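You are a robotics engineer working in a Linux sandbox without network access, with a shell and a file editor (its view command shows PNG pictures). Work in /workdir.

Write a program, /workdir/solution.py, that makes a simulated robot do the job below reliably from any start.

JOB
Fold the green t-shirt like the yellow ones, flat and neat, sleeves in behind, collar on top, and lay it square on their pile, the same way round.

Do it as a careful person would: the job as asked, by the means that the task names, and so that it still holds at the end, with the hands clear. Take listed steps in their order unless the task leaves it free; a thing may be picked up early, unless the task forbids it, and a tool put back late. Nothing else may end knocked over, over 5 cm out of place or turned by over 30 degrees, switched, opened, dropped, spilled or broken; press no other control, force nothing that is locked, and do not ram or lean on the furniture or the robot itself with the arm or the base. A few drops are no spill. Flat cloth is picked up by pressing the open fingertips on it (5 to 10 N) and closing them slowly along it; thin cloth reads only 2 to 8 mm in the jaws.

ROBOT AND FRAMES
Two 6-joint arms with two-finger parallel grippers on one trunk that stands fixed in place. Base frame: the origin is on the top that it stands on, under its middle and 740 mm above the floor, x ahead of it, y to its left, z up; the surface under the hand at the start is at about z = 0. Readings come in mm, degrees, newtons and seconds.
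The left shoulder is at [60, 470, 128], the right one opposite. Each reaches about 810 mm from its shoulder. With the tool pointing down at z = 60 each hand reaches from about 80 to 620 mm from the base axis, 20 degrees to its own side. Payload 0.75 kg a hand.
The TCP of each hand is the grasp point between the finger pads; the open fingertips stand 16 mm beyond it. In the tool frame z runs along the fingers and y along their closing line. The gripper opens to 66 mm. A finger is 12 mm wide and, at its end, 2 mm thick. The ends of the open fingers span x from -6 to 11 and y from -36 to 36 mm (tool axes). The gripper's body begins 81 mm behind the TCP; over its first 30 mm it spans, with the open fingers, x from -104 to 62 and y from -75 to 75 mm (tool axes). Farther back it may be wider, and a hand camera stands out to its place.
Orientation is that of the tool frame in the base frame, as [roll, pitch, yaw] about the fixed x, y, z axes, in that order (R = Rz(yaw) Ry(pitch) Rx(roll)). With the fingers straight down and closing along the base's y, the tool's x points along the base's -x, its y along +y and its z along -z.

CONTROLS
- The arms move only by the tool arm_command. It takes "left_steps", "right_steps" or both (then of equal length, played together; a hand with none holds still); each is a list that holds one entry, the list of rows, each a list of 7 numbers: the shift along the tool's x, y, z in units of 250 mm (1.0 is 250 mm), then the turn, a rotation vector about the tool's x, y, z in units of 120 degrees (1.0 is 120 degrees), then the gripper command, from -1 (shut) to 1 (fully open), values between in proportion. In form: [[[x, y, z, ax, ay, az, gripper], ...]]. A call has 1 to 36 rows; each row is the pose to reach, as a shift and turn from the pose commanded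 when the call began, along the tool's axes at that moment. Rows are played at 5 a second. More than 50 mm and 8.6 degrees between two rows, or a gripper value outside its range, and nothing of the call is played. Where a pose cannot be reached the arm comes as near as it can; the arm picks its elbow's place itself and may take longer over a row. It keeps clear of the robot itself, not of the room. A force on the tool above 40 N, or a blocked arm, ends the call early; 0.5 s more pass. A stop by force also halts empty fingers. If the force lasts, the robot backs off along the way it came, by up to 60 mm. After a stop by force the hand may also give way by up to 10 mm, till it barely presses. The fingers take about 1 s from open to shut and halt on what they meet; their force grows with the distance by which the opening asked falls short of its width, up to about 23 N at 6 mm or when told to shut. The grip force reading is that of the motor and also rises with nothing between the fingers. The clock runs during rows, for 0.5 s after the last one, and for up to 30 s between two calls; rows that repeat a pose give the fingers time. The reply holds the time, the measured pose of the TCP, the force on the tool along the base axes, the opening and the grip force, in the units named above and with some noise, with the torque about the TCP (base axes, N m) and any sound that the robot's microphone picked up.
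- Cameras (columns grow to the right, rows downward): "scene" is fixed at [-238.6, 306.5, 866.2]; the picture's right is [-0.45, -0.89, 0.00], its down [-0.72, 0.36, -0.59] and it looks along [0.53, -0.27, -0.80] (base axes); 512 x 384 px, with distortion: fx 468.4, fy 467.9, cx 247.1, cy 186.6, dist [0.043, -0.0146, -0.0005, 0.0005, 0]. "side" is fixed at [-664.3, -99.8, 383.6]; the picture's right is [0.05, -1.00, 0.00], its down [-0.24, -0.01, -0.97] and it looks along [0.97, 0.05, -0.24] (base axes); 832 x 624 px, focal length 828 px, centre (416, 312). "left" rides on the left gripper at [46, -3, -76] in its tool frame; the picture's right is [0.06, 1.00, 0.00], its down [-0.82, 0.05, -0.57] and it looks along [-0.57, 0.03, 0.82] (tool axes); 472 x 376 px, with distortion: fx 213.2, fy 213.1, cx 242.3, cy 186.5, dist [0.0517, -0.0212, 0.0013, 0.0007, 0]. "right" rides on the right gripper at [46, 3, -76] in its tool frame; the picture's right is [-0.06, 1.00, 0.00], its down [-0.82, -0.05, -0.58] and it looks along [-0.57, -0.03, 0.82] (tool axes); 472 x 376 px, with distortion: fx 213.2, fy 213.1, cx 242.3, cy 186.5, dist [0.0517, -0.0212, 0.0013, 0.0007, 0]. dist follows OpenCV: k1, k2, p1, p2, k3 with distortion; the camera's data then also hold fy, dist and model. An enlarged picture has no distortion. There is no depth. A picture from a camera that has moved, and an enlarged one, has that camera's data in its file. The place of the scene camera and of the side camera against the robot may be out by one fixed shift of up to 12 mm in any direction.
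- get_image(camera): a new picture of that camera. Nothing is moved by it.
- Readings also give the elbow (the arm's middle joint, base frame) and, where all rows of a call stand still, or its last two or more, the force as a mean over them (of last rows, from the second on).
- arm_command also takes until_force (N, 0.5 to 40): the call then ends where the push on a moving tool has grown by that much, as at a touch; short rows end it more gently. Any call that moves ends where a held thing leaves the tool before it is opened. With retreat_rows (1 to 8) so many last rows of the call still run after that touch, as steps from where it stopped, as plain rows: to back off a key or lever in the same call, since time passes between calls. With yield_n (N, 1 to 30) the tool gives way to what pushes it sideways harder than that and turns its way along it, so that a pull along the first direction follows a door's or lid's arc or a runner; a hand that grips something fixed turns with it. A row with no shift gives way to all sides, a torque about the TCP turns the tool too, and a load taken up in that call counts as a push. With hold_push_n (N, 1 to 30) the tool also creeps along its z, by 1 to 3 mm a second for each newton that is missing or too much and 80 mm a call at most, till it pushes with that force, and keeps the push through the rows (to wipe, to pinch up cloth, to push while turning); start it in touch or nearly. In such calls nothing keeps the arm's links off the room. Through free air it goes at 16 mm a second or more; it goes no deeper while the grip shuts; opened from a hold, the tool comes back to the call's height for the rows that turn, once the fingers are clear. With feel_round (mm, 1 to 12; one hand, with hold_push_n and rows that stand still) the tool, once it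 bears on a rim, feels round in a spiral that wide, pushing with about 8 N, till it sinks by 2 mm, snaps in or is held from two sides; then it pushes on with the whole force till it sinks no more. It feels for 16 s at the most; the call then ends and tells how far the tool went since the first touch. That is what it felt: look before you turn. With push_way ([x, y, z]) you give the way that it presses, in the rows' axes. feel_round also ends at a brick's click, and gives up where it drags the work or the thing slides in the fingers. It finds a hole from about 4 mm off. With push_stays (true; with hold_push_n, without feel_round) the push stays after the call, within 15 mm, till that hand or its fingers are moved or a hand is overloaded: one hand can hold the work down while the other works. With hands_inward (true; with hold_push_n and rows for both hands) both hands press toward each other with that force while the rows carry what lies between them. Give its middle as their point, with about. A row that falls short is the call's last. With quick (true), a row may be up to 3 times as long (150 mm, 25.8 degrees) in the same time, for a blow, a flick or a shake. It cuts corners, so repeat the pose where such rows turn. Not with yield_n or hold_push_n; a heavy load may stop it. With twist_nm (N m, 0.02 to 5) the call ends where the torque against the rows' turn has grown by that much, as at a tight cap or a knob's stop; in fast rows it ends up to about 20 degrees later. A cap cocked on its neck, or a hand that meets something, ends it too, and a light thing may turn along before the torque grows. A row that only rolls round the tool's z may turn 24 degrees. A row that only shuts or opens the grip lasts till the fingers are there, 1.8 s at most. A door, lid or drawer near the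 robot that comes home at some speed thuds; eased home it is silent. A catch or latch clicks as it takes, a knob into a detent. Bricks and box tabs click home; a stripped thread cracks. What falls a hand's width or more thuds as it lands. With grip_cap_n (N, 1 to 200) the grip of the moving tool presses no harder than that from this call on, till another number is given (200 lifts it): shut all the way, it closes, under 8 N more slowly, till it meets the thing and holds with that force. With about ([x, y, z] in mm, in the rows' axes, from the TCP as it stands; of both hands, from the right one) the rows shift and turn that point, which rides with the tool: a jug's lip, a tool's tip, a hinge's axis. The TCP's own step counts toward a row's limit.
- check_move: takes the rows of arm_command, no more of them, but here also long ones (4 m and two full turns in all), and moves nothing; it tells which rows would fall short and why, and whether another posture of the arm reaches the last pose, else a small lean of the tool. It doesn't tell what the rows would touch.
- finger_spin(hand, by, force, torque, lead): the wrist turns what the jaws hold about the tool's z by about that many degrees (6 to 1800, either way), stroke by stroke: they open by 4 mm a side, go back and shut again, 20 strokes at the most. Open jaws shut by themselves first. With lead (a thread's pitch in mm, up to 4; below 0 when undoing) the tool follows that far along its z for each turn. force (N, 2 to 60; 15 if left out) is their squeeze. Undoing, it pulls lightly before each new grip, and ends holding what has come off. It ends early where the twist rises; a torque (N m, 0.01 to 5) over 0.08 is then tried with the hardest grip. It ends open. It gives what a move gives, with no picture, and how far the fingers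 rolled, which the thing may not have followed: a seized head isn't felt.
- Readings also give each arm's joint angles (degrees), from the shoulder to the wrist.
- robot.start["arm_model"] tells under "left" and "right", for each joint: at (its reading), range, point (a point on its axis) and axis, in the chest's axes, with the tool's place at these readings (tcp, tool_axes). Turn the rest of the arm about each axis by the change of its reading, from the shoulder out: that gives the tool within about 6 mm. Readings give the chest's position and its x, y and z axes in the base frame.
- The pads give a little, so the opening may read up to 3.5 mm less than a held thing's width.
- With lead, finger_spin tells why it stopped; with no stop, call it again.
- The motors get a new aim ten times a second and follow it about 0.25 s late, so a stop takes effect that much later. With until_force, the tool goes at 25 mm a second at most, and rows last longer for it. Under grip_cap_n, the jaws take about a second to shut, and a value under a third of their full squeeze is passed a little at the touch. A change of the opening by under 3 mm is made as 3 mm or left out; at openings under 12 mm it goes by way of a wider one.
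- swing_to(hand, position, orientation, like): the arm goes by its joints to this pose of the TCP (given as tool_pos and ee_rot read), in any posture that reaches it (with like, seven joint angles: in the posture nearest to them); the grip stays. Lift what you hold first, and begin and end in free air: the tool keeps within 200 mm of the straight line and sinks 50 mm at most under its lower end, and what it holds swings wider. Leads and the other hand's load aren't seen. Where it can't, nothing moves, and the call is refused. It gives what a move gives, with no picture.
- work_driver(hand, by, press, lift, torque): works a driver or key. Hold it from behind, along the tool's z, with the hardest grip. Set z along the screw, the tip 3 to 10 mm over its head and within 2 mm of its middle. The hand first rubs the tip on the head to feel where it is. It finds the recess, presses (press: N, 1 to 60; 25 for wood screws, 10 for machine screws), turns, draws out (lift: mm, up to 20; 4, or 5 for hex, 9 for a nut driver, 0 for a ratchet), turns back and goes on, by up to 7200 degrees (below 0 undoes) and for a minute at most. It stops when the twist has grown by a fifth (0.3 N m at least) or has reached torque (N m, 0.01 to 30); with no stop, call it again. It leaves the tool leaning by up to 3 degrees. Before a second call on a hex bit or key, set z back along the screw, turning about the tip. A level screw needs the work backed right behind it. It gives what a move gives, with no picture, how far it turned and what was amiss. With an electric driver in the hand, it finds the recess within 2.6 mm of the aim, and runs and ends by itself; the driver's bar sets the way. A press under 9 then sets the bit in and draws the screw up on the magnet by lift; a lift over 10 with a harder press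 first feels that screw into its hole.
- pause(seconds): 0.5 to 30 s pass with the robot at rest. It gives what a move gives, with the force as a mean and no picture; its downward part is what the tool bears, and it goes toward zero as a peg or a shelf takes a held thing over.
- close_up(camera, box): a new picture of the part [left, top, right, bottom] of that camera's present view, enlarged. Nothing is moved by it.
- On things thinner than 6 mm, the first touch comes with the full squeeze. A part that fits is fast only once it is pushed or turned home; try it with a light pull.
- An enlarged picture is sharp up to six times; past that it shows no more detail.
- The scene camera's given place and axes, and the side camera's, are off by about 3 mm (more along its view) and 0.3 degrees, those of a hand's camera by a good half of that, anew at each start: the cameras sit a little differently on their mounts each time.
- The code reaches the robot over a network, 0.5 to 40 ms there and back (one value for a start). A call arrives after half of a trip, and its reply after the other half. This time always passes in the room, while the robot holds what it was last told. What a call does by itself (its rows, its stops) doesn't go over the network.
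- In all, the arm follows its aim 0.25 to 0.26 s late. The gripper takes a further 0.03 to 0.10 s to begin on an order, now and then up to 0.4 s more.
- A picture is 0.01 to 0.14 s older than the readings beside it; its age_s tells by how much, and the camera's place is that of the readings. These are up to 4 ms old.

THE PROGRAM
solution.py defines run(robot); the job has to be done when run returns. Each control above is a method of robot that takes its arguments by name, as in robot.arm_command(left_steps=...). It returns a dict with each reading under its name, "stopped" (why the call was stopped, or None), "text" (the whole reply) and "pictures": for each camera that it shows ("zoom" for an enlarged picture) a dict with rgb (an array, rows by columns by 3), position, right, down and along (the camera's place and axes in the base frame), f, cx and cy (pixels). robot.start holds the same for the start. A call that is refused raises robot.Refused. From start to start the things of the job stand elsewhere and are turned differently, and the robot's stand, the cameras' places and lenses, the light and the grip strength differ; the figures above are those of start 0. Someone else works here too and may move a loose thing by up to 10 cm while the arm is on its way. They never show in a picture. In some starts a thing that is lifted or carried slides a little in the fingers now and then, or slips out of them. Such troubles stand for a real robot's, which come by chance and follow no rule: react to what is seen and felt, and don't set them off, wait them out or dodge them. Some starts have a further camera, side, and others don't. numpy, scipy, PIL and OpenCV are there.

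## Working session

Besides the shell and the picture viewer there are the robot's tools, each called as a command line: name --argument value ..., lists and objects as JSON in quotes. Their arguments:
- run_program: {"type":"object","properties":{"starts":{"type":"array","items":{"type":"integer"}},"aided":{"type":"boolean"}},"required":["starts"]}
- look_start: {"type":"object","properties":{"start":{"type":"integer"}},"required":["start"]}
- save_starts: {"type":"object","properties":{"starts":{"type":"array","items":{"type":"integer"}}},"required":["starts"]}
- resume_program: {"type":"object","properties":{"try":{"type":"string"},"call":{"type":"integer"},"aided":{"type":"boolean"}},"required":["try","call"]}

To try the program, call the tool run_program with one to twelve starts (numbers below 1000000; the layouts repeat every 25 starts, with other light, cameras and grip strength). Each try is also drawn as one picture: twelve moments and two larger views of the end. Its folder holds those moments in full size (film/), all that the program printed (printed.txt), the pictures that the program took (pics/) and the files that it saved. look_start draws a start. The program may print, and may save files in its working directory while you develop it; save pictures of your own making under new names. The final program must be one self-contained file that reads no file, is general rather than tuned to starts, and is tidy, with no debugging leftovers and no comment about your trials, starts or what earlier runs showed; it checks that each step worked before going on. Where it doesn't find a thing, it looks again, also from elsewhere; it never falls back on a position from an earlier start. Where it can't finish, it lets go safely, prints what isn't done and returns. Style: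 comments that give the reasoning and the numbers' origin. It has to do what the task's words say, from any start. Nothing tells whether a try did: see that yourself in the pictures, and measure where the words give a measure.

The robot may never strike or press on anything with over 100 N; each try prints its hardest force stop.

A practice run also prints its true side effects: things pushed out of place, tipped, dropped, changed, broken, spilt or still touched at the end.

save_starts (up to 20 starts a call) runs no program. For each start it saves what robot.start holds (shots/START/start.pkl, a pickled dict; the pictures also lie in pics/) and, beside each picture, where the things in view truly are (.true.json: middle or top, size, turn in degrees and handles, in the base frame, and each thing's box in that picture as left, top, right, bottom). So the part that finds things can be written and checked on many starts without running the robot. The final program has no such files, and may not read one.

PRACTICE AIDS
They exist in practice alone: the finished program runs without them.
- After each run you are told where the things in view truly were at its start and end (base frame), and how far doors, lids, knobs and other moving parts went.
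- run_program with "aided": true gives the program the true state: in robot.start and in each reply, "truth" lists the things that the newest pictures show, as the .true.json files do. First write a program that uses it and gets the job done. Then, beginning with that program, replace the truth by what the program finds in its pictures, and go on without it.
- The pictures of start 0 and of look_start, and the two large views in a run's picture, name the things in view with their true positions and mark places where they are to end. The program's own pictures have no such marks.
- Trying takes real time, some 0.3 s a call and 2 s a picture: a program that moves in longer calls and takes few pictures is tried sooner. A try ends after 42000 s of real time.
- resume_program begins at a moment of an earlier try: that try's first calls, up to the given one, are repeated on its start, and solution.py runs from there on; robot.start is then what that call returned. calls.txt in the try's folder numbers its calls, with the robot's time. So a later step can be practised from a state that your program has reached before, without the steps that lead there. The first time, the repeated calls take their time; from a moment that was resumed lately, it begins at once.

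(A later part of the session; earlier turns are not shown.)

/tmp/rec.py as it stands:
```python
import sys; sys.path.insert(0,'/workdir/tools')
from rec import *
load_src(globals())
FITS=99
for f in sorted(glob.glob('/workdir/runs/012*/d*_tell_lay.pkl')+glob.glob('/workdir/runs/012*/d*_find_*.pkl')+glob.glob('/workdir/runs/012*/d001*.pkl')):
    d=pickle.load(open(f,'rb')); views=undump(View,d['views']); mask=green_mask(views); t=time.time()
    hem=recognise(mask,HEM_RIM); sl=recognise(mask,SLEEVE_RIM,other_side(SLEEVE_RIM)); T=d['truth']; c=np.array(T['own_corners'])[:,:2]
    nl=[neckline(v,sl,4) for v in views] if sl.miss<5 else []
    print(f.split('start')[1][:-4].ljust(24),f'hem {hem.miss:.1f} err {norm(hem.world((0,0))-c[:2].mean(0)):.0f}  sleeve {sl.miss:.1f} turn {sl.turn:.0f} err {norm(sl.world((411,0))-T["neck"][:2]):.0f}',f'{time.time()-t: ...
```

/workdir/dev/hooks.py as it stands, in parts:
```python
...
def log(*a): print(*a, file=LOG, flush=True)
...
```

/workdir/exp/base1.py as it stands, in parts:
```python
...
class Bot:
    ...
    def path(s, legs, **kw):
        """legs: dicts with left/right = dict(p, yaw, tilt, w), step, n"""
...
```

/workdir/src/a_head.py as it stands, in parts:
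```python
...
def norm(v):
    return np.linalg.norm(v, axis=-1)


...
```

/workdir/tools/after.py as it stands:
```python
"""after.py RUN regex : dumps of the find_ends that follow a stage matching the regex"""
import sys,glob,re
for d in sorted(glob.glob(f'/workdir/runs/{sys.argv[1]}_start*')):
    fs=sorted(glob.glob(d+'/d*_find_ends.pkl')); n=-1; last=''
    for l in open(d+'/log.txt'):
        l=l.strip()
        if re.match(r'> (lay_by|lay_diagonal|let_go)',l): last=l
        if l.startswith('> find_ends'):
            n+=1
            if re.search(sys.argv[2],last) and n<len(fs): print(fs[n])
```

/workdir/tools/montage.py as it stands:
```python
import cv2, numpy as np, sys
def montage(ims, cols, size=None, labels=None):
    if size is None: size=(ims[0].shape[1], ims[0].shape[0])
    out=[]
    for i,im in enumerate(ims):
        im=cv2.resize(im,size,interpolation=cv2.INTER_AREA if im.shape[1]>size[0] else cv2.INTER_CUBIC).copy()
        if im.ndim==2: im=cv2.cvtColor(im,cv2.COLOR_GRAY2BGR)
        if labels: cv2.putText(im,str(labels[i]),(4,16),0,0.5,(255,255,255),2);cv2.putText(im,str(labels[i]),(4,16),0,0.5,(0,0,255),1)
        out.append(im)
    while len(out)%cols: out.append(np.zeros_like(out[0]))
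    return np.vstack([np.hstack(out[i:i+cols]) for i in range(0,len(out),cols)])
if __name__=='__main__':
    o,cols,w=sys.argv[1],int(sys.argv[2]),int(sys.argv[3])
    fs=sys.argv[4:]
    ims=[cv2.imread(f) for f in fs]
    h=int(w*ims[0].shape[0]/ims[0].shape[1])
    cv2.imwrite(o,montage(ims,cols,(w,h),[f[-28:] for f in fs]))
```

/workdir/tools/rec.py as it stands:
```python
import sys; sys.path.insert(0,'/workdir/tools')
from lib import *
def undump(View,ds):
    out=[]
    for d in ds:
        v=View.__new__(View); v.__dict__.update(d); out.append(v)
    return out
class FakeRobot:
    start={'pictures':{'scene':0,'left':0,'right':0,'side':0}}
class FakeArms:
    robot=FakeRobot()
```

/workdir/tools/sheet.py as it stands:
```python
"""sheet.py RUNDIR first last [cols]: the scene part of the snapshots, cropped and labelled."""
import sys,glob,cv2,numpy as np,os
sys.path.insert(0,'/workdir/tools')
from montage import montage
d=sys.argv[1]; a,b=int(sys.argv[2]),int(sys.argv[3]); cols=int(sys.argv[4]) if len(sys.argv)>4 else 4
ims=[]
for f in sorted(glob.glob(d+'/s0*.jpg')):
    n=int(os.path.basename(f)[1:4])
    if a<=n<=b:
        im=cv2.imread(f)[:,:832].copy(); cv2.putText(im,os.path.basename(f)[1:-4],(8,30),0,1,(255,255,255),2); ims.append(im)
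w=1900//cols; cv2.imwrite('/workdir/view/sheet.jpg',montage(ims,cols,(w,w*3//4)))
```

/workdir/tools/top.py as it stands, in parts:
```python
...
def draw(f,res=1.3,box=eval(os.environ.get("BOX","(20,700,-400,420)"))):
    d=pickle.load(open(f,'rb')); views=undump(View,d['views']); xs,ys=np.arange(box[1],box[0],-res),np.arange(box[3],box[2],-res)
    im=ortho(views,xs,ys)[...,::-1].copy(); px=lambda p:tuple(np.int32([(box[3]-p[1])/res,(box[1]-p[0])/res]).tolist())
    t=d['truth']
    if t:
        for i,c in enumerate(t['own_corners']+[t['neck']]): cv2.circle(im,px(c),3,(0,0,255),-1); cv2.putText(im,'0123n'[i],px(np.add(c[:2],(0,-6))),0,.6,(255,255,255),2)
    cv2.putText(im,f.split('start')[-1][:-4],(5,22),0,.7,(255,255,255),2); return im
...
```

View /workdir/view/a.jpg

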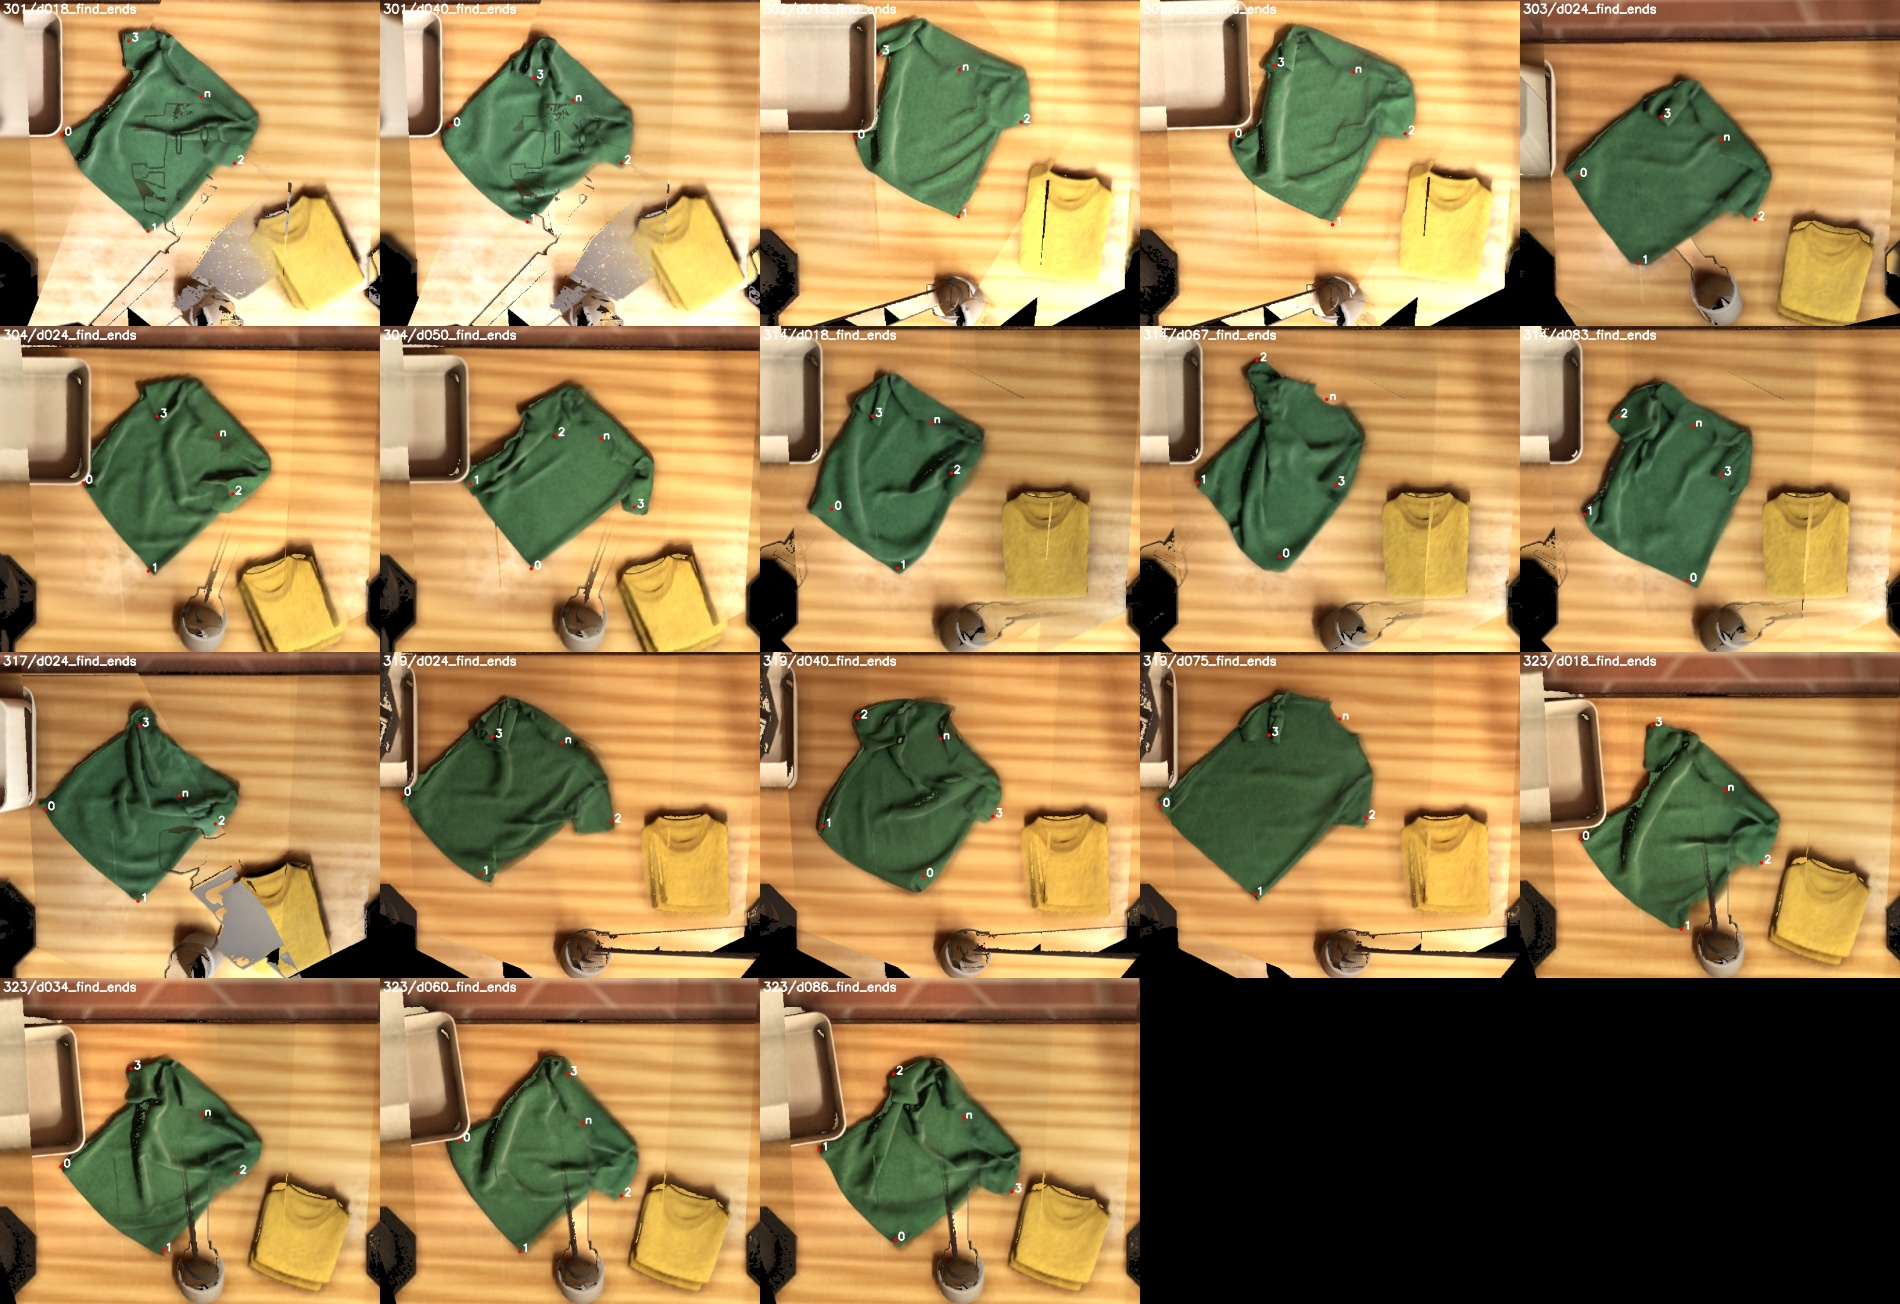

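View /workdir/view/sheet.jpg

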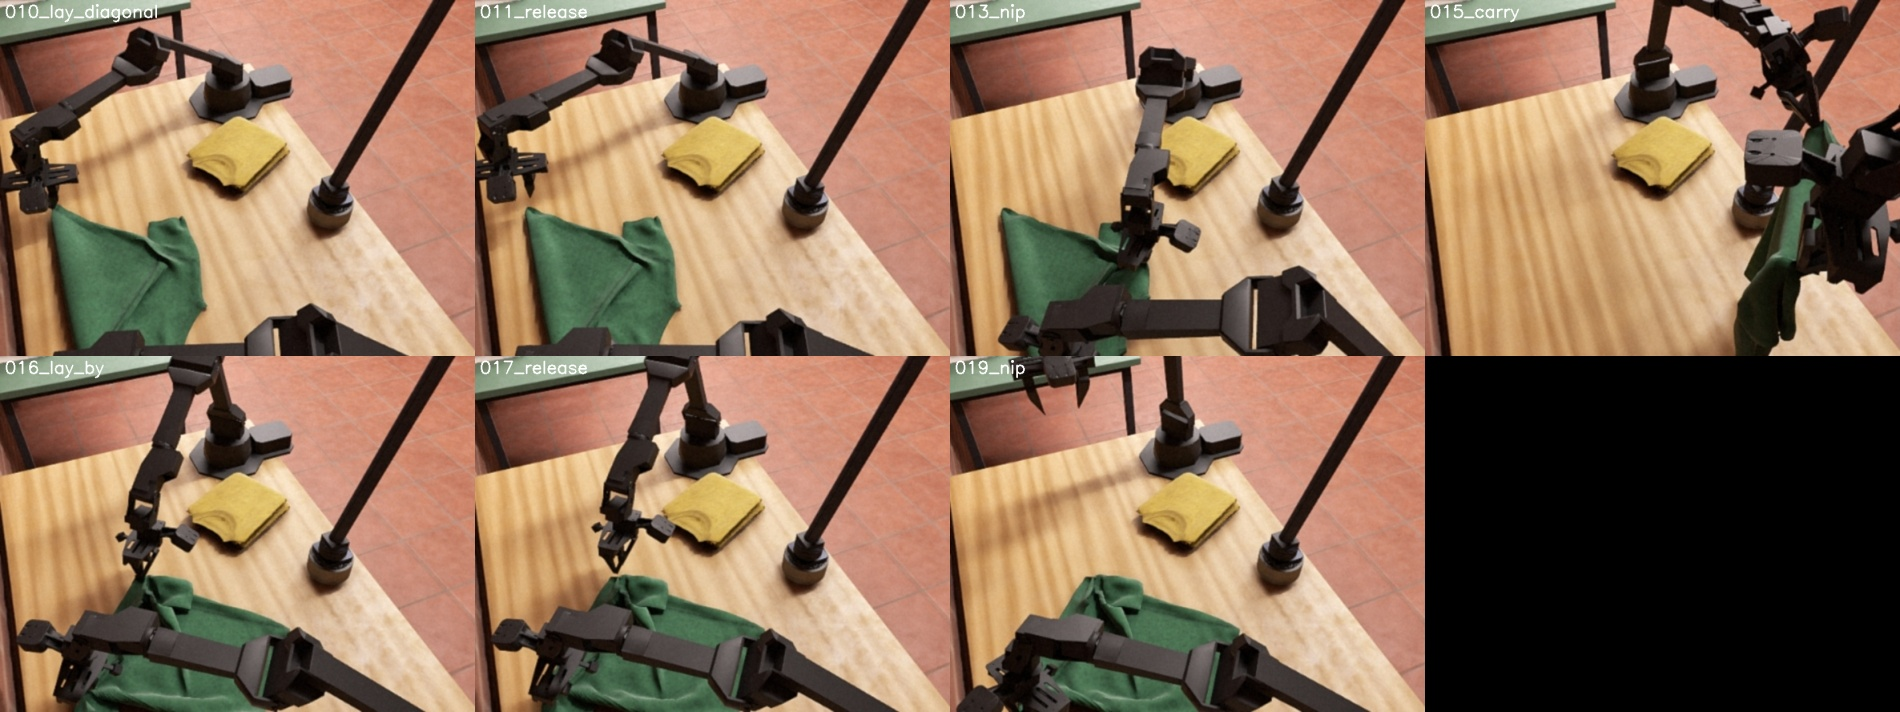

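```bash
cd /workdir; BOX="(-50,680,-400,450)" python3 tools/top.py view/a.jpg 3 $(python3 tools/after.py 013 'lay_by.*\[ *14\. 1') runs/013_start319/d07[0-4]_find_ends.pkl; BOX="(-50,680,-400,450)" python3 tools/top.py view/b.jpg 7 $(python3 tools/after.py 013 'lay_diag')
```

```text
Traceback (most recent call last):
  File "/workdir/tools/top.py", line 21, in <module>
    ims=[draw(f) for f in sys.argv[3:]]; c=int(sys.argv[2]); w=min(1900//c,900); cv2.imwrite(sys.argv[1],montage(ims,c,(w,w*ims[0].shape[0]//ims[0].shape[1])))
         ~~~~^^^
  File "/workdir/tools/top.py", line 14, in draw
    d=pickle.load(open(f,'rb')); views=undump(View,d['views']); xs,ys=np.arange(box[1],box[0],-res),np.arange(box[3],box[2],-res)
                  ~~~~^^^^^^^^
FileNotFoundError: [Errno 2] No such file or directory: 'runs/013_start319/d07[0-4]_find_ends.pkl'
```

View /workdir/view/a.jpg

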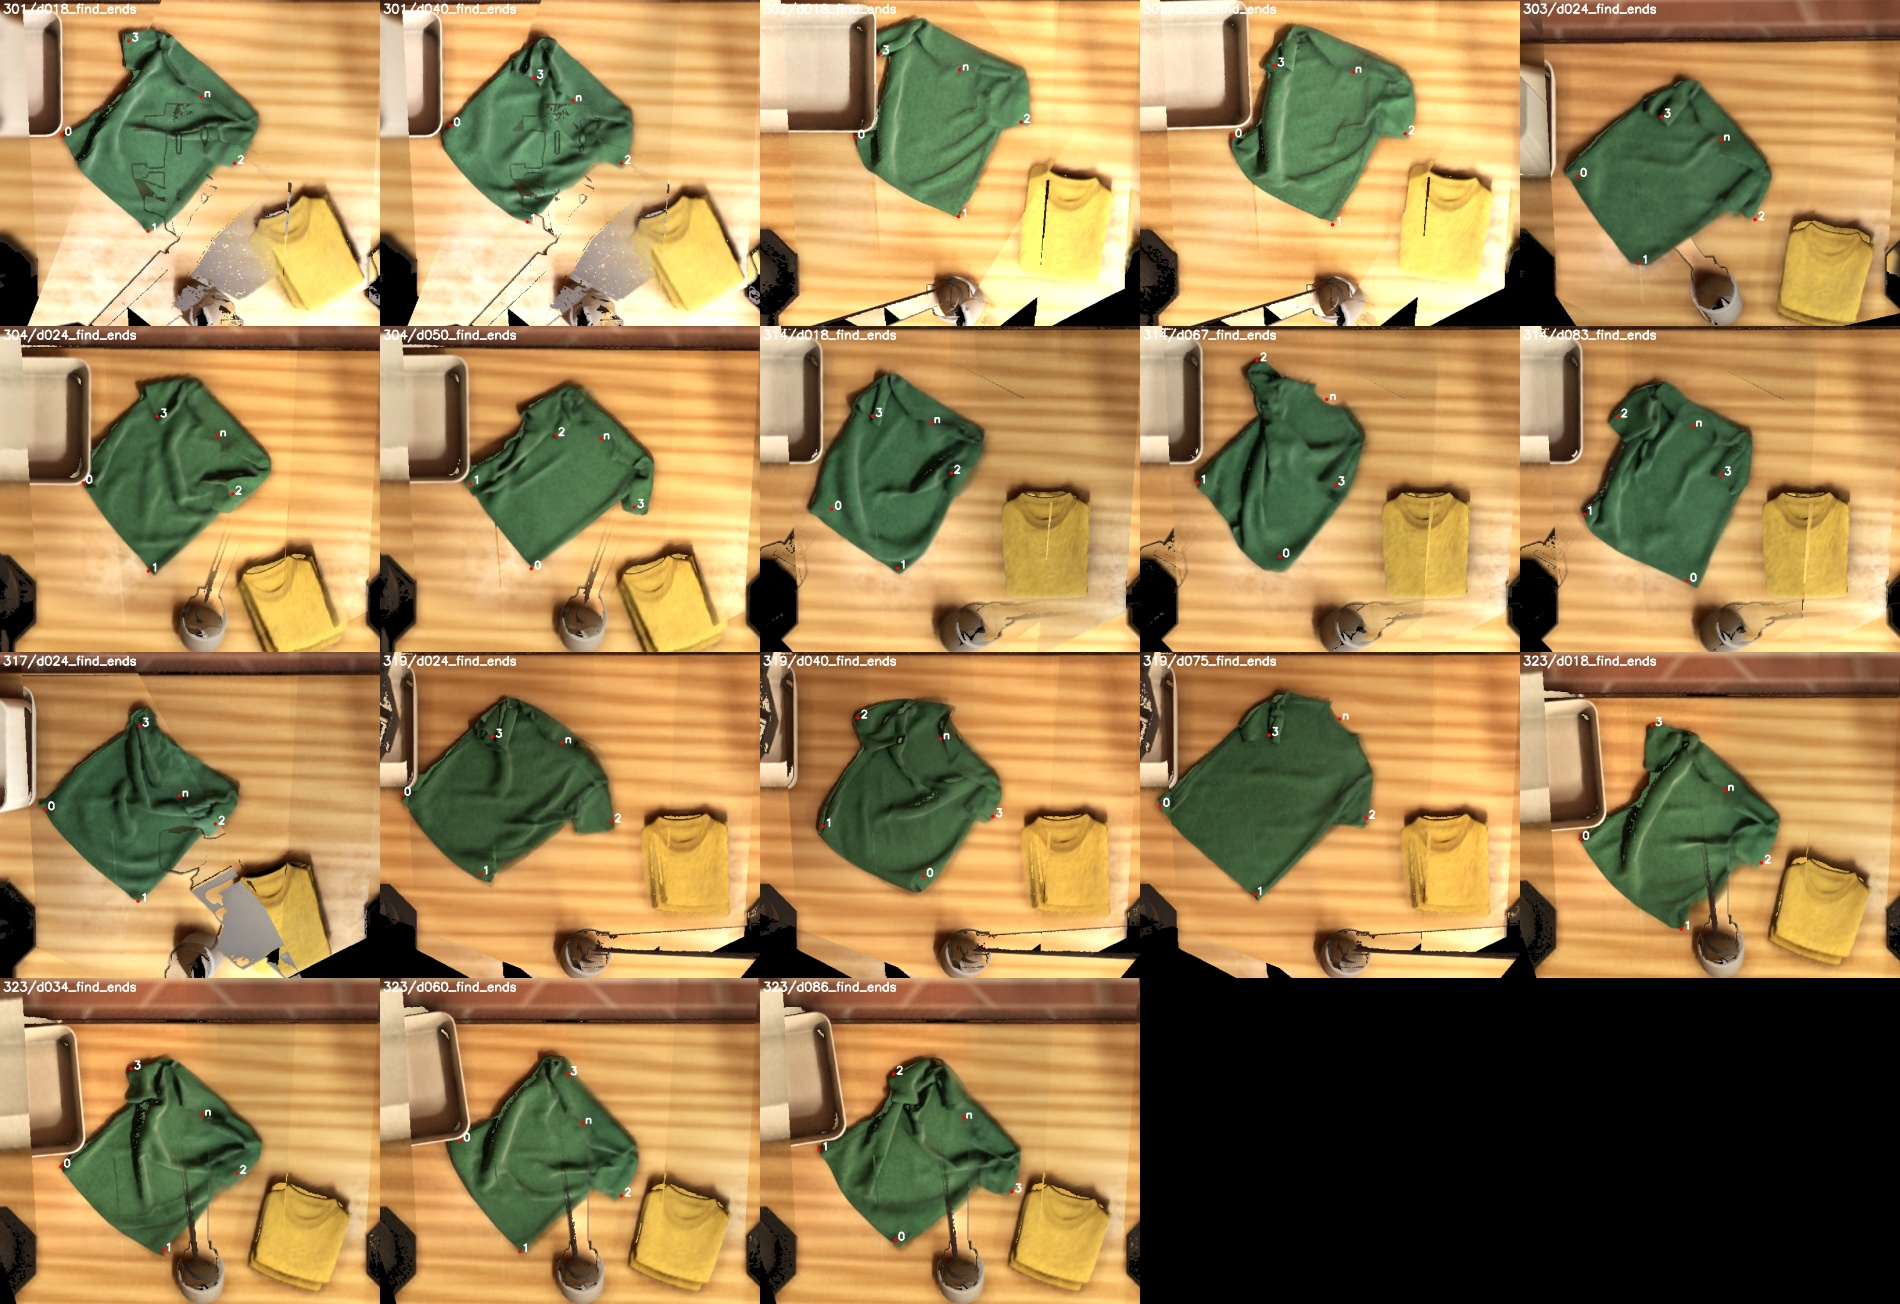

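View /workdir/view/b.jpg

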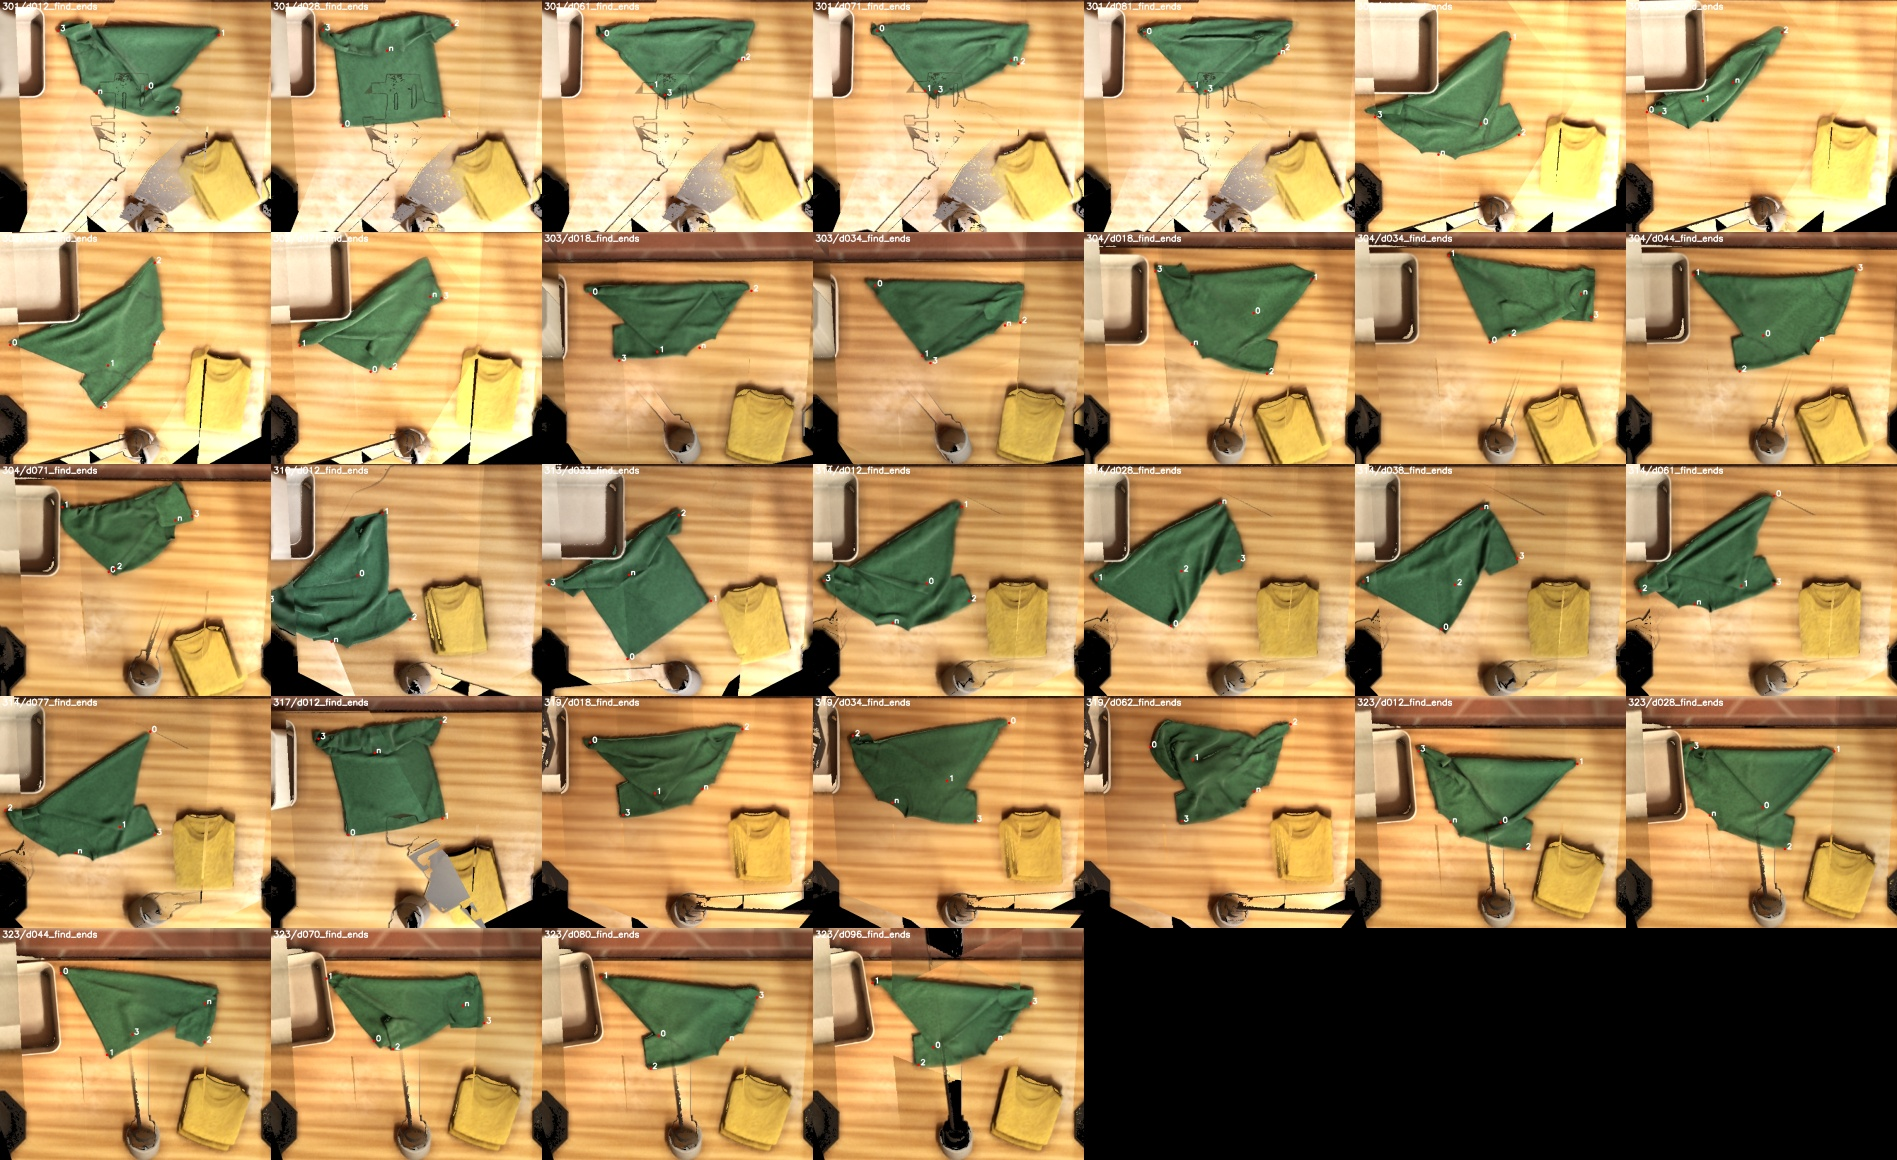

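```bash
cd /workdir; BOX="(-50,680,-400,450)" python3 tools/top.py view/a.jpg 3 $(python3 tools/after.py 013 'lay_by.*\[ *14\. 1') $(ls runs/013_start319/d0*_find_ends.pkl | tail -2) $(ls runs/013_start323/d05*_find_ends.pkl); python3 tools/sheet.py runs/013_start317 10 26 4
```

```text
(no output)
```

View /workdir/view/a.jpg

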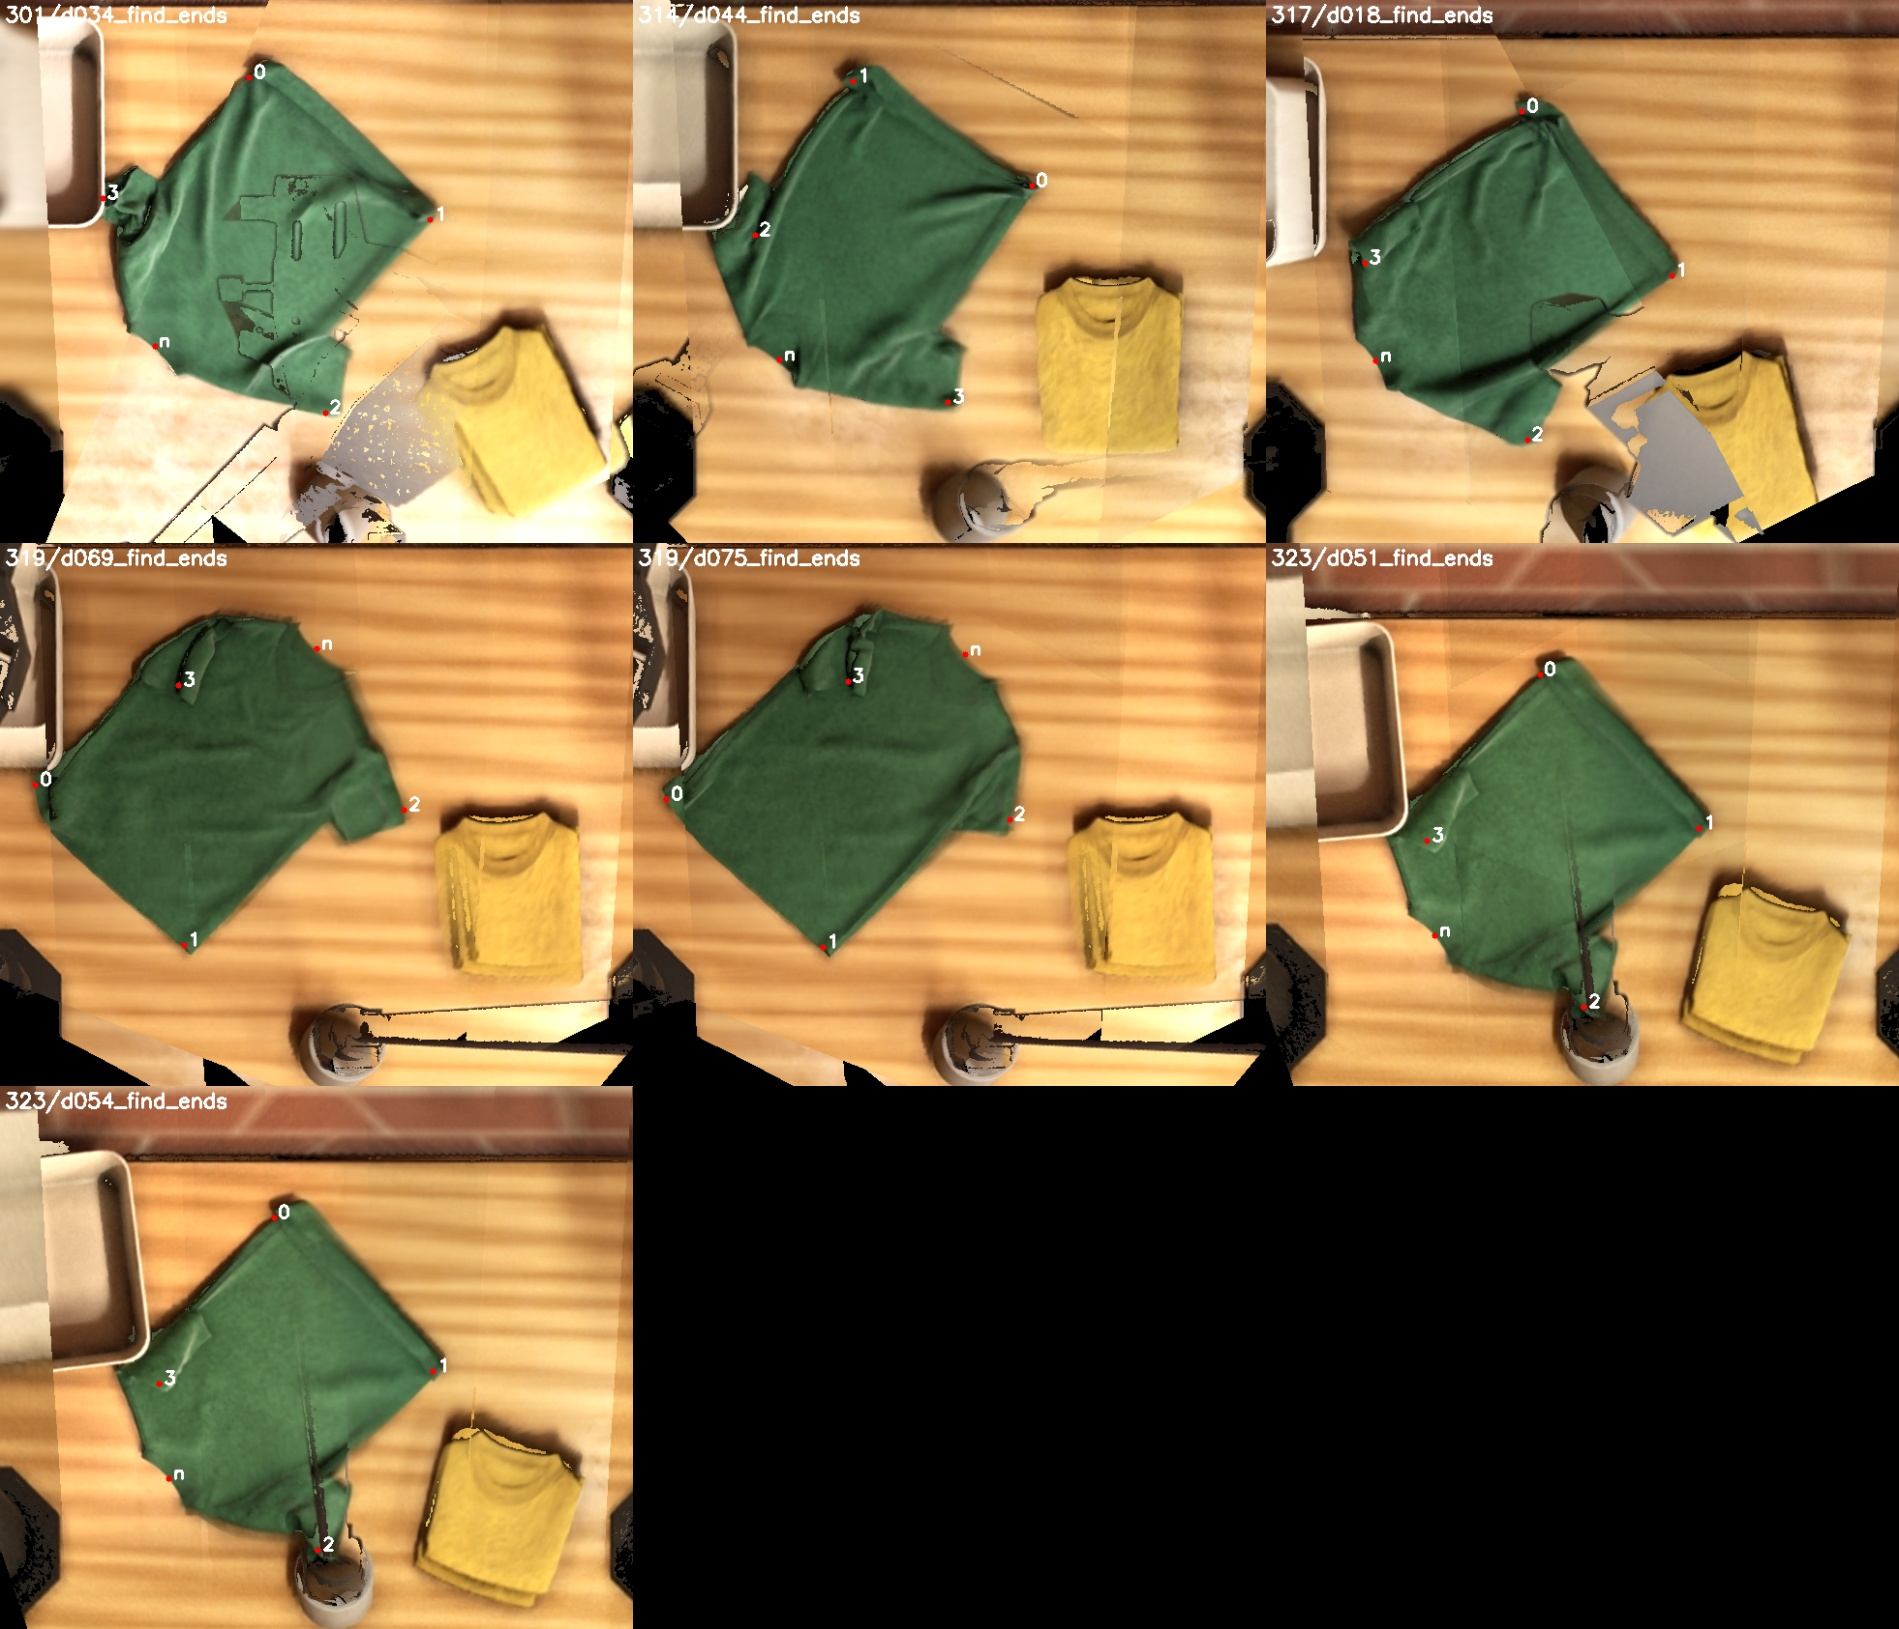

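View /workdir/view/sheet.jpg

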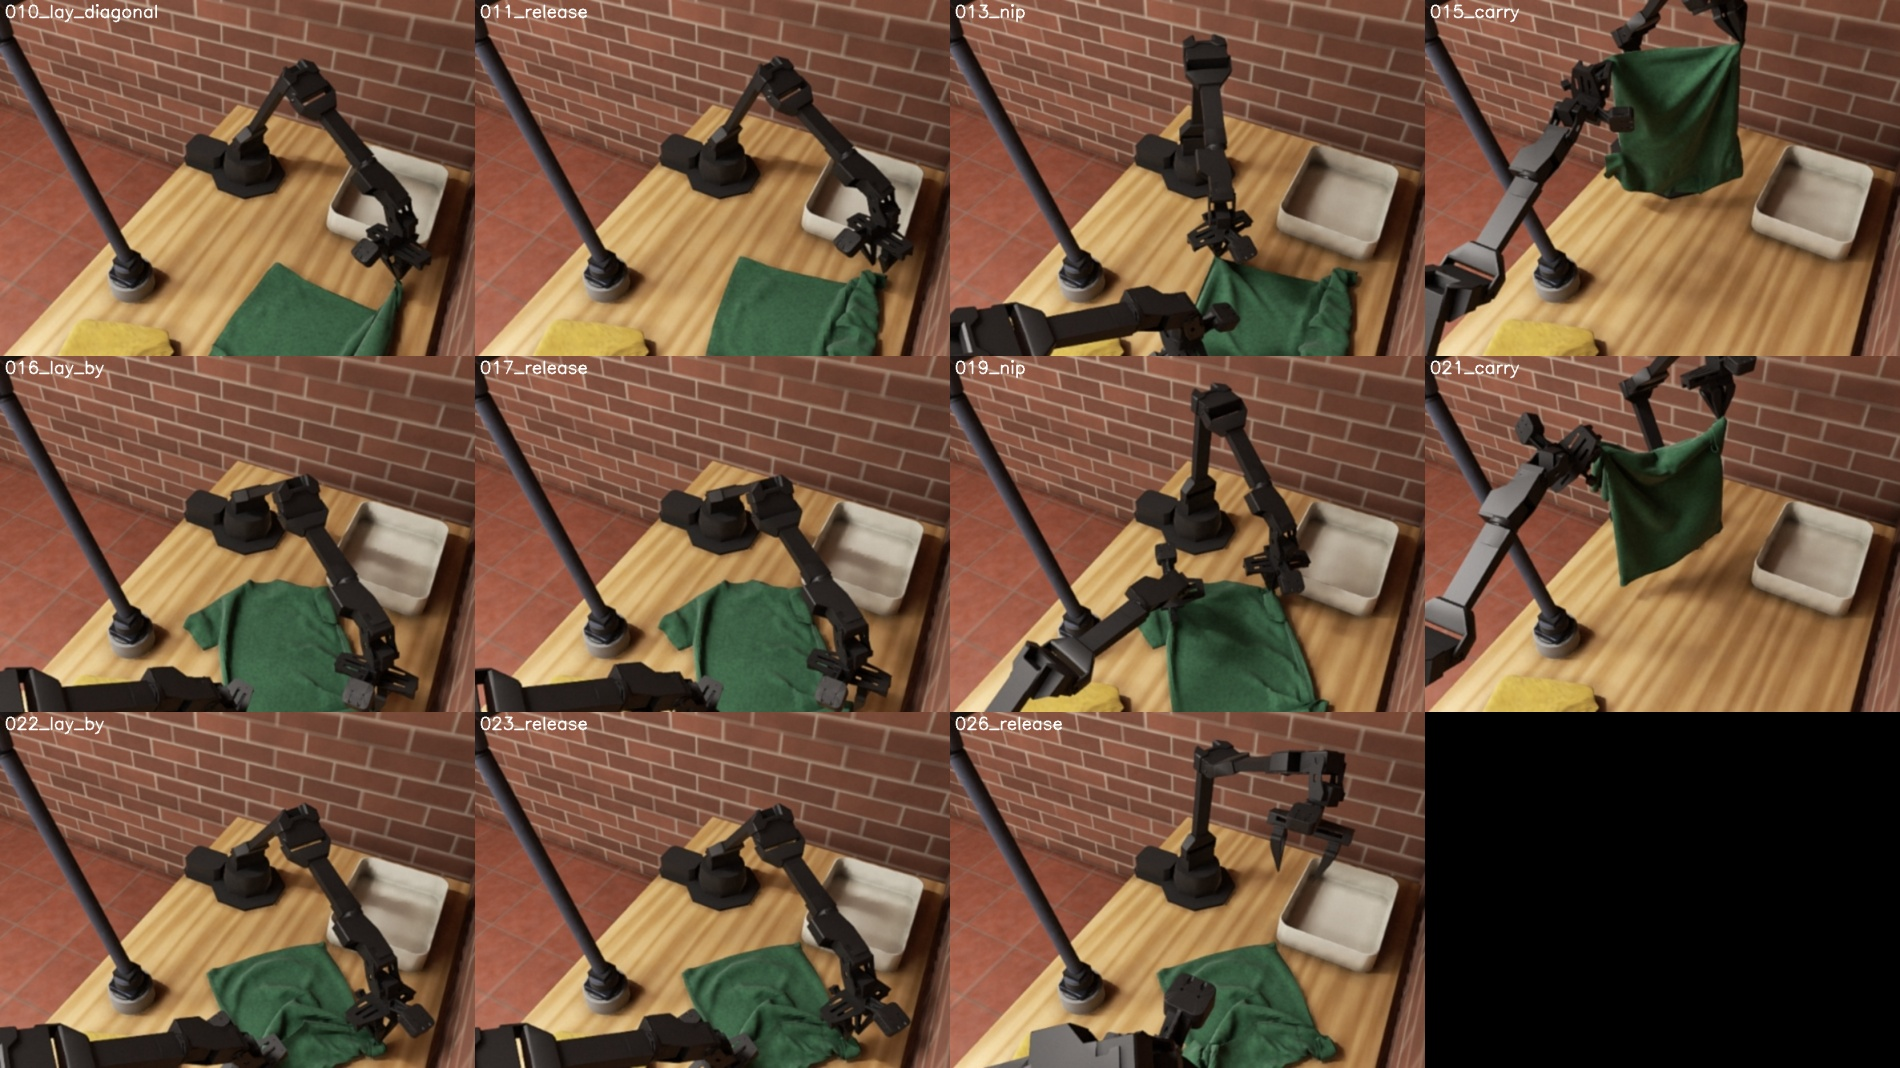

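```bash
cd /workdir; cat > /tmp/spans.py <<'EOF'
import re,glob,numpy as np
num=lambda s:np.array([float(x) for x in re.findall(r'-?\d+\.?\d*',s)])
for d in sorted(glob.glob('/workdir/runs/013_start*')):
    txt=open(d+'/log.txt').read()
    for part in re.split(r'> (?=lay_by|lay_diagonal)',txt)[1:]:
        head=part.split('\n')[0]; part=part.split('> find_ends')[0]
        if 'lay_by' not in head: continue
        out=[d[-3:],re.search(r'\),\[ *(\d+\. \d+)',head).group(1)]
        for m in re.finditer(r'SNAP (\d+) (\w+) .*neck (\[.*?\]).*\n *POSES (.*) TIPS (\[.*?\]) (\[.*?\])',part):
            if m.group(2)=='release': continue
            P=[num(x) for x in re.findall(r'P\((\[.*?\])',m.group(4))]; l,r=num(m.group(5)),num(m.group(6)); n=num(m.group(3))
            out.append(f'{m.group(1)}{m.group(2)[:4]} cmd {np.linalg.norm(P[0]-P[1]):.0f} act {np.linalg.norm(l-r):.0f}'+(f' neck dz {n[2]-(l[2]+r[2])/2:.0f} zL-zR {l[2]-r[2]:.0f}' if m.group(2)=='carry' else ''))
        w=re.findall(r' w ([\d.]+) g',part.split('> lay (')[-1])[:2]; print(*out,w,sep=' | ')
EOF
python3 /tmp/spans.py; BOX="(250,620,-200,200)" python3 - <<'EOF'
import sys; sys.path.insert(0,'/workdir/tools'); sys.argv=['x']
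import os
from top import *
ims=[draw('runs/013_start323/d051_find_ends.pkl',.6,(200,560,-180,220)),draw('runs/013_start301/d034_find_ends.pkl',.6,(260,620,-180,220)),draw('runs/013_start314/d018_find_ends.pkl',.6,(260,620,-180,220)),draw('runs/013_start319/d075_find_ends.pkl',.6,(260,620,-130,270)),draw('runs/013_start304/d024_find_ends.pkl',.6,(240,600,-180,220)),draw('runs/013_start319/d024_find_ends.pkl',.6,(260,620,-130,270))]
cv2.imwrite('view/a.jpg',montage(ims,3,(633,570)))
EOF
```

```text
301 | 374. 130 | 13nip cmd 253 act 253 | 15carr cmd 253 act 250 neck dz 13 zL-zR 6 | 16lay_ cmd 253 act 252 | ['3.2', '2.2']
301 | 14. 142 | 29nip cmd 285 act 295 | 31carr cmd 285 act 281 neck dz -400 zL-zR 13 | 32lay_ cmd 285 act 284 | ['3.5', '2.0']
301 | 374. 130 | 35nip cmd 226 act 226 | 37carr cmd 250 act 237 neck dz 3 zL-zR 28 | 38lay_ cmd 250 act 240 | ['3.8', '2.2']
302 | 374. 130 | 13nip cmd 258 act 258 | 15carr cmd 258 act 255 neck dz -2 zL-zR 11 | 16lay_ cmd 259 act 247 | ['3.5', '2.1']
302 | 374. 130 | 45nip cmd 261 act 258 | 47carr cmd 260 act 256 neck dz -3 zL-zR 8 | 48lay_ cmd 262 act 254 | ['2.8', '2.1']
303 | 374. 130 | 19nip cmd 248 act 252 | 21carr cmd 250 act 245 neck dz 13 zL-zR 14 | 22lay_ cmd 250 act 249 | ['3.8', '2.7']
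304 | 381. 115 | 19nip cmd 227 act 231 | 21carr cmd 228 act 225 neck dz -5 zL-zR 12 | 22lay_ cmd 227 act 226 | ['2.6', '2.1']
304 | 381. 115 | 45nip cmd 226 act 227 | 47carr cmd 226 act 220 neck dz 18 zL-zR 13 | 48lay_ cmd 226 act 220 | ['3.6', '3.1']
310 | 381. 115 | ['65.9', '65.9']
310 | 381. 115 | ['65.9', '65.5']
310 | 381. 115 | ['65.9', '65.9']
313 | 14. 142 | 34nip cmd 287 act 290 | 36nip cmd 275 act 274 | 38nip cmd 276 act 278 | ['65.9', '65.9']
313 | 14. 142 | 43nip cmd 277 act 284 | 45nip cmd 264 act 270 | 47nip cmd 264 act 268 | ['65.9', '65.9']
314 | 381. 115 | 13nip cmd 221 act 228 | 15carr cmd 221 act 214 neck dz -3 zL-zR 28 | 16lay_ cmd 222 act 222 | ['3.1', '2.2']
314 | 14. 142 | 39nip cmd 275 act 275 | 41carr cmd 274 act 264 neck dz -392 zL-zR 37 | 42lay_ cmd 274 act 275 | ['2.8', '2.8']
314 | 381. 115 | 45nip cmd 221 act 225 | 47carr cmd 221 act 217 neck dz -11 zL-zR 10 | 48lay_ cmd 222 act 218 | ['2.1', '3.2']
314 | 381. 115 | 62nip cmd 225 act 230 | 64carr cmd 225 act 212 neck dz 10 zL-zR 26 | 65lay_ cmd 226 act 227 | ['2.6', '2.4']
314 | 381. 115 | 78nip cmd 233 act 236 | 80carr cmd 233 act 221 neck dz 14 zL-zR 29 | 81lay_ cmd 233 act 228 | ['2.2', '3.3']
317 | 14. 142 | 13nip cmd 282 act 293 | 15carr cmd 282 act 280 neck dz -413 zL-zR 14 | 16lay_ cmd 282 act 285 | ['2.5', '2.1']
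317 | 369. 142 | 19nip cmd 254 act 254 | 21carr cmd 274 act 275 neck dz -70 zL-zR 9 | 22lay_ cmd 274 act 276 | ['3.8', '2.4']
317 | 14. 142 | ['65.7', '65.9']
317 | 14. 142 | ['65.7', '65.9']
317 | 14. 142 | ['65.7', '65.9']
319 | 369. 142 | 19nip cmd 277 act 281 | 21carr cmd 277 act 274 neck dz 2 zL-zR 12 | 22lay_ cmd 278 act 274 | ['2.1', '1.8']
319 | 369. 142 | 35nip cmd 279 act 278 | 37carr cmd 280 act 281 neck dz -12 zL-zR 9 | 38lay_ cmd 280 act 279 | ['1.5', '2.1']
319 | 369. 142 | 63nip cmd 276 act 280 | 65carr cmd 277 act 277 neck dz 20 zL-zR 9 | 66lay_ cmd 276 act 277 | ['2.7', '2.1']
319 | 369. 142 | 70nip cmd 257 act 260 | 72carr cmd 274 act 274 neck dz -14 zL-zR 12 | 73lay_ cmd 273 act 274 | ['3.9', '2.1']
323 | 369. 142 | 13nip cmd 270 act 272 | 15carr cmd 274 act 271 neck dz 4 zL-zR 16 | 16lay_ cmd 274 act 272 | ['2.7', '2.0']
323 | 369. 142 | 29nip cmd 284 act 280 | 31carr cmd 283 act 283 neck dz -18 zL-zR 13 | 32lay_ cmd 283 act 281 | ['2.0', '2.0']
323 | 14. 142 | 45nip cmd 280 act 278 | 47carr cmd 281 act 281 neck dz -392 zL-zR 17 | 48lay_ cmd 281 act 281 | ['3.1', '3.1']
323 | 369. 142 | ['66.0', '64.3']
323 | 369. 142 | 55nip cmd 266 act 263 | 57carr cmd 274 act 268 neck dz 0 zL-zR 10 | 58lay_ cmd 274 act 270 | ['2.7', '2.0']
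323 | 369. 142 | 81nip cmd 288 act 286 | 83carr cmd 288 act 285 neck dz 11 zL-zR -8 | 84lay_ cmd 288 act 282 | ['2.0', '2.0']
```

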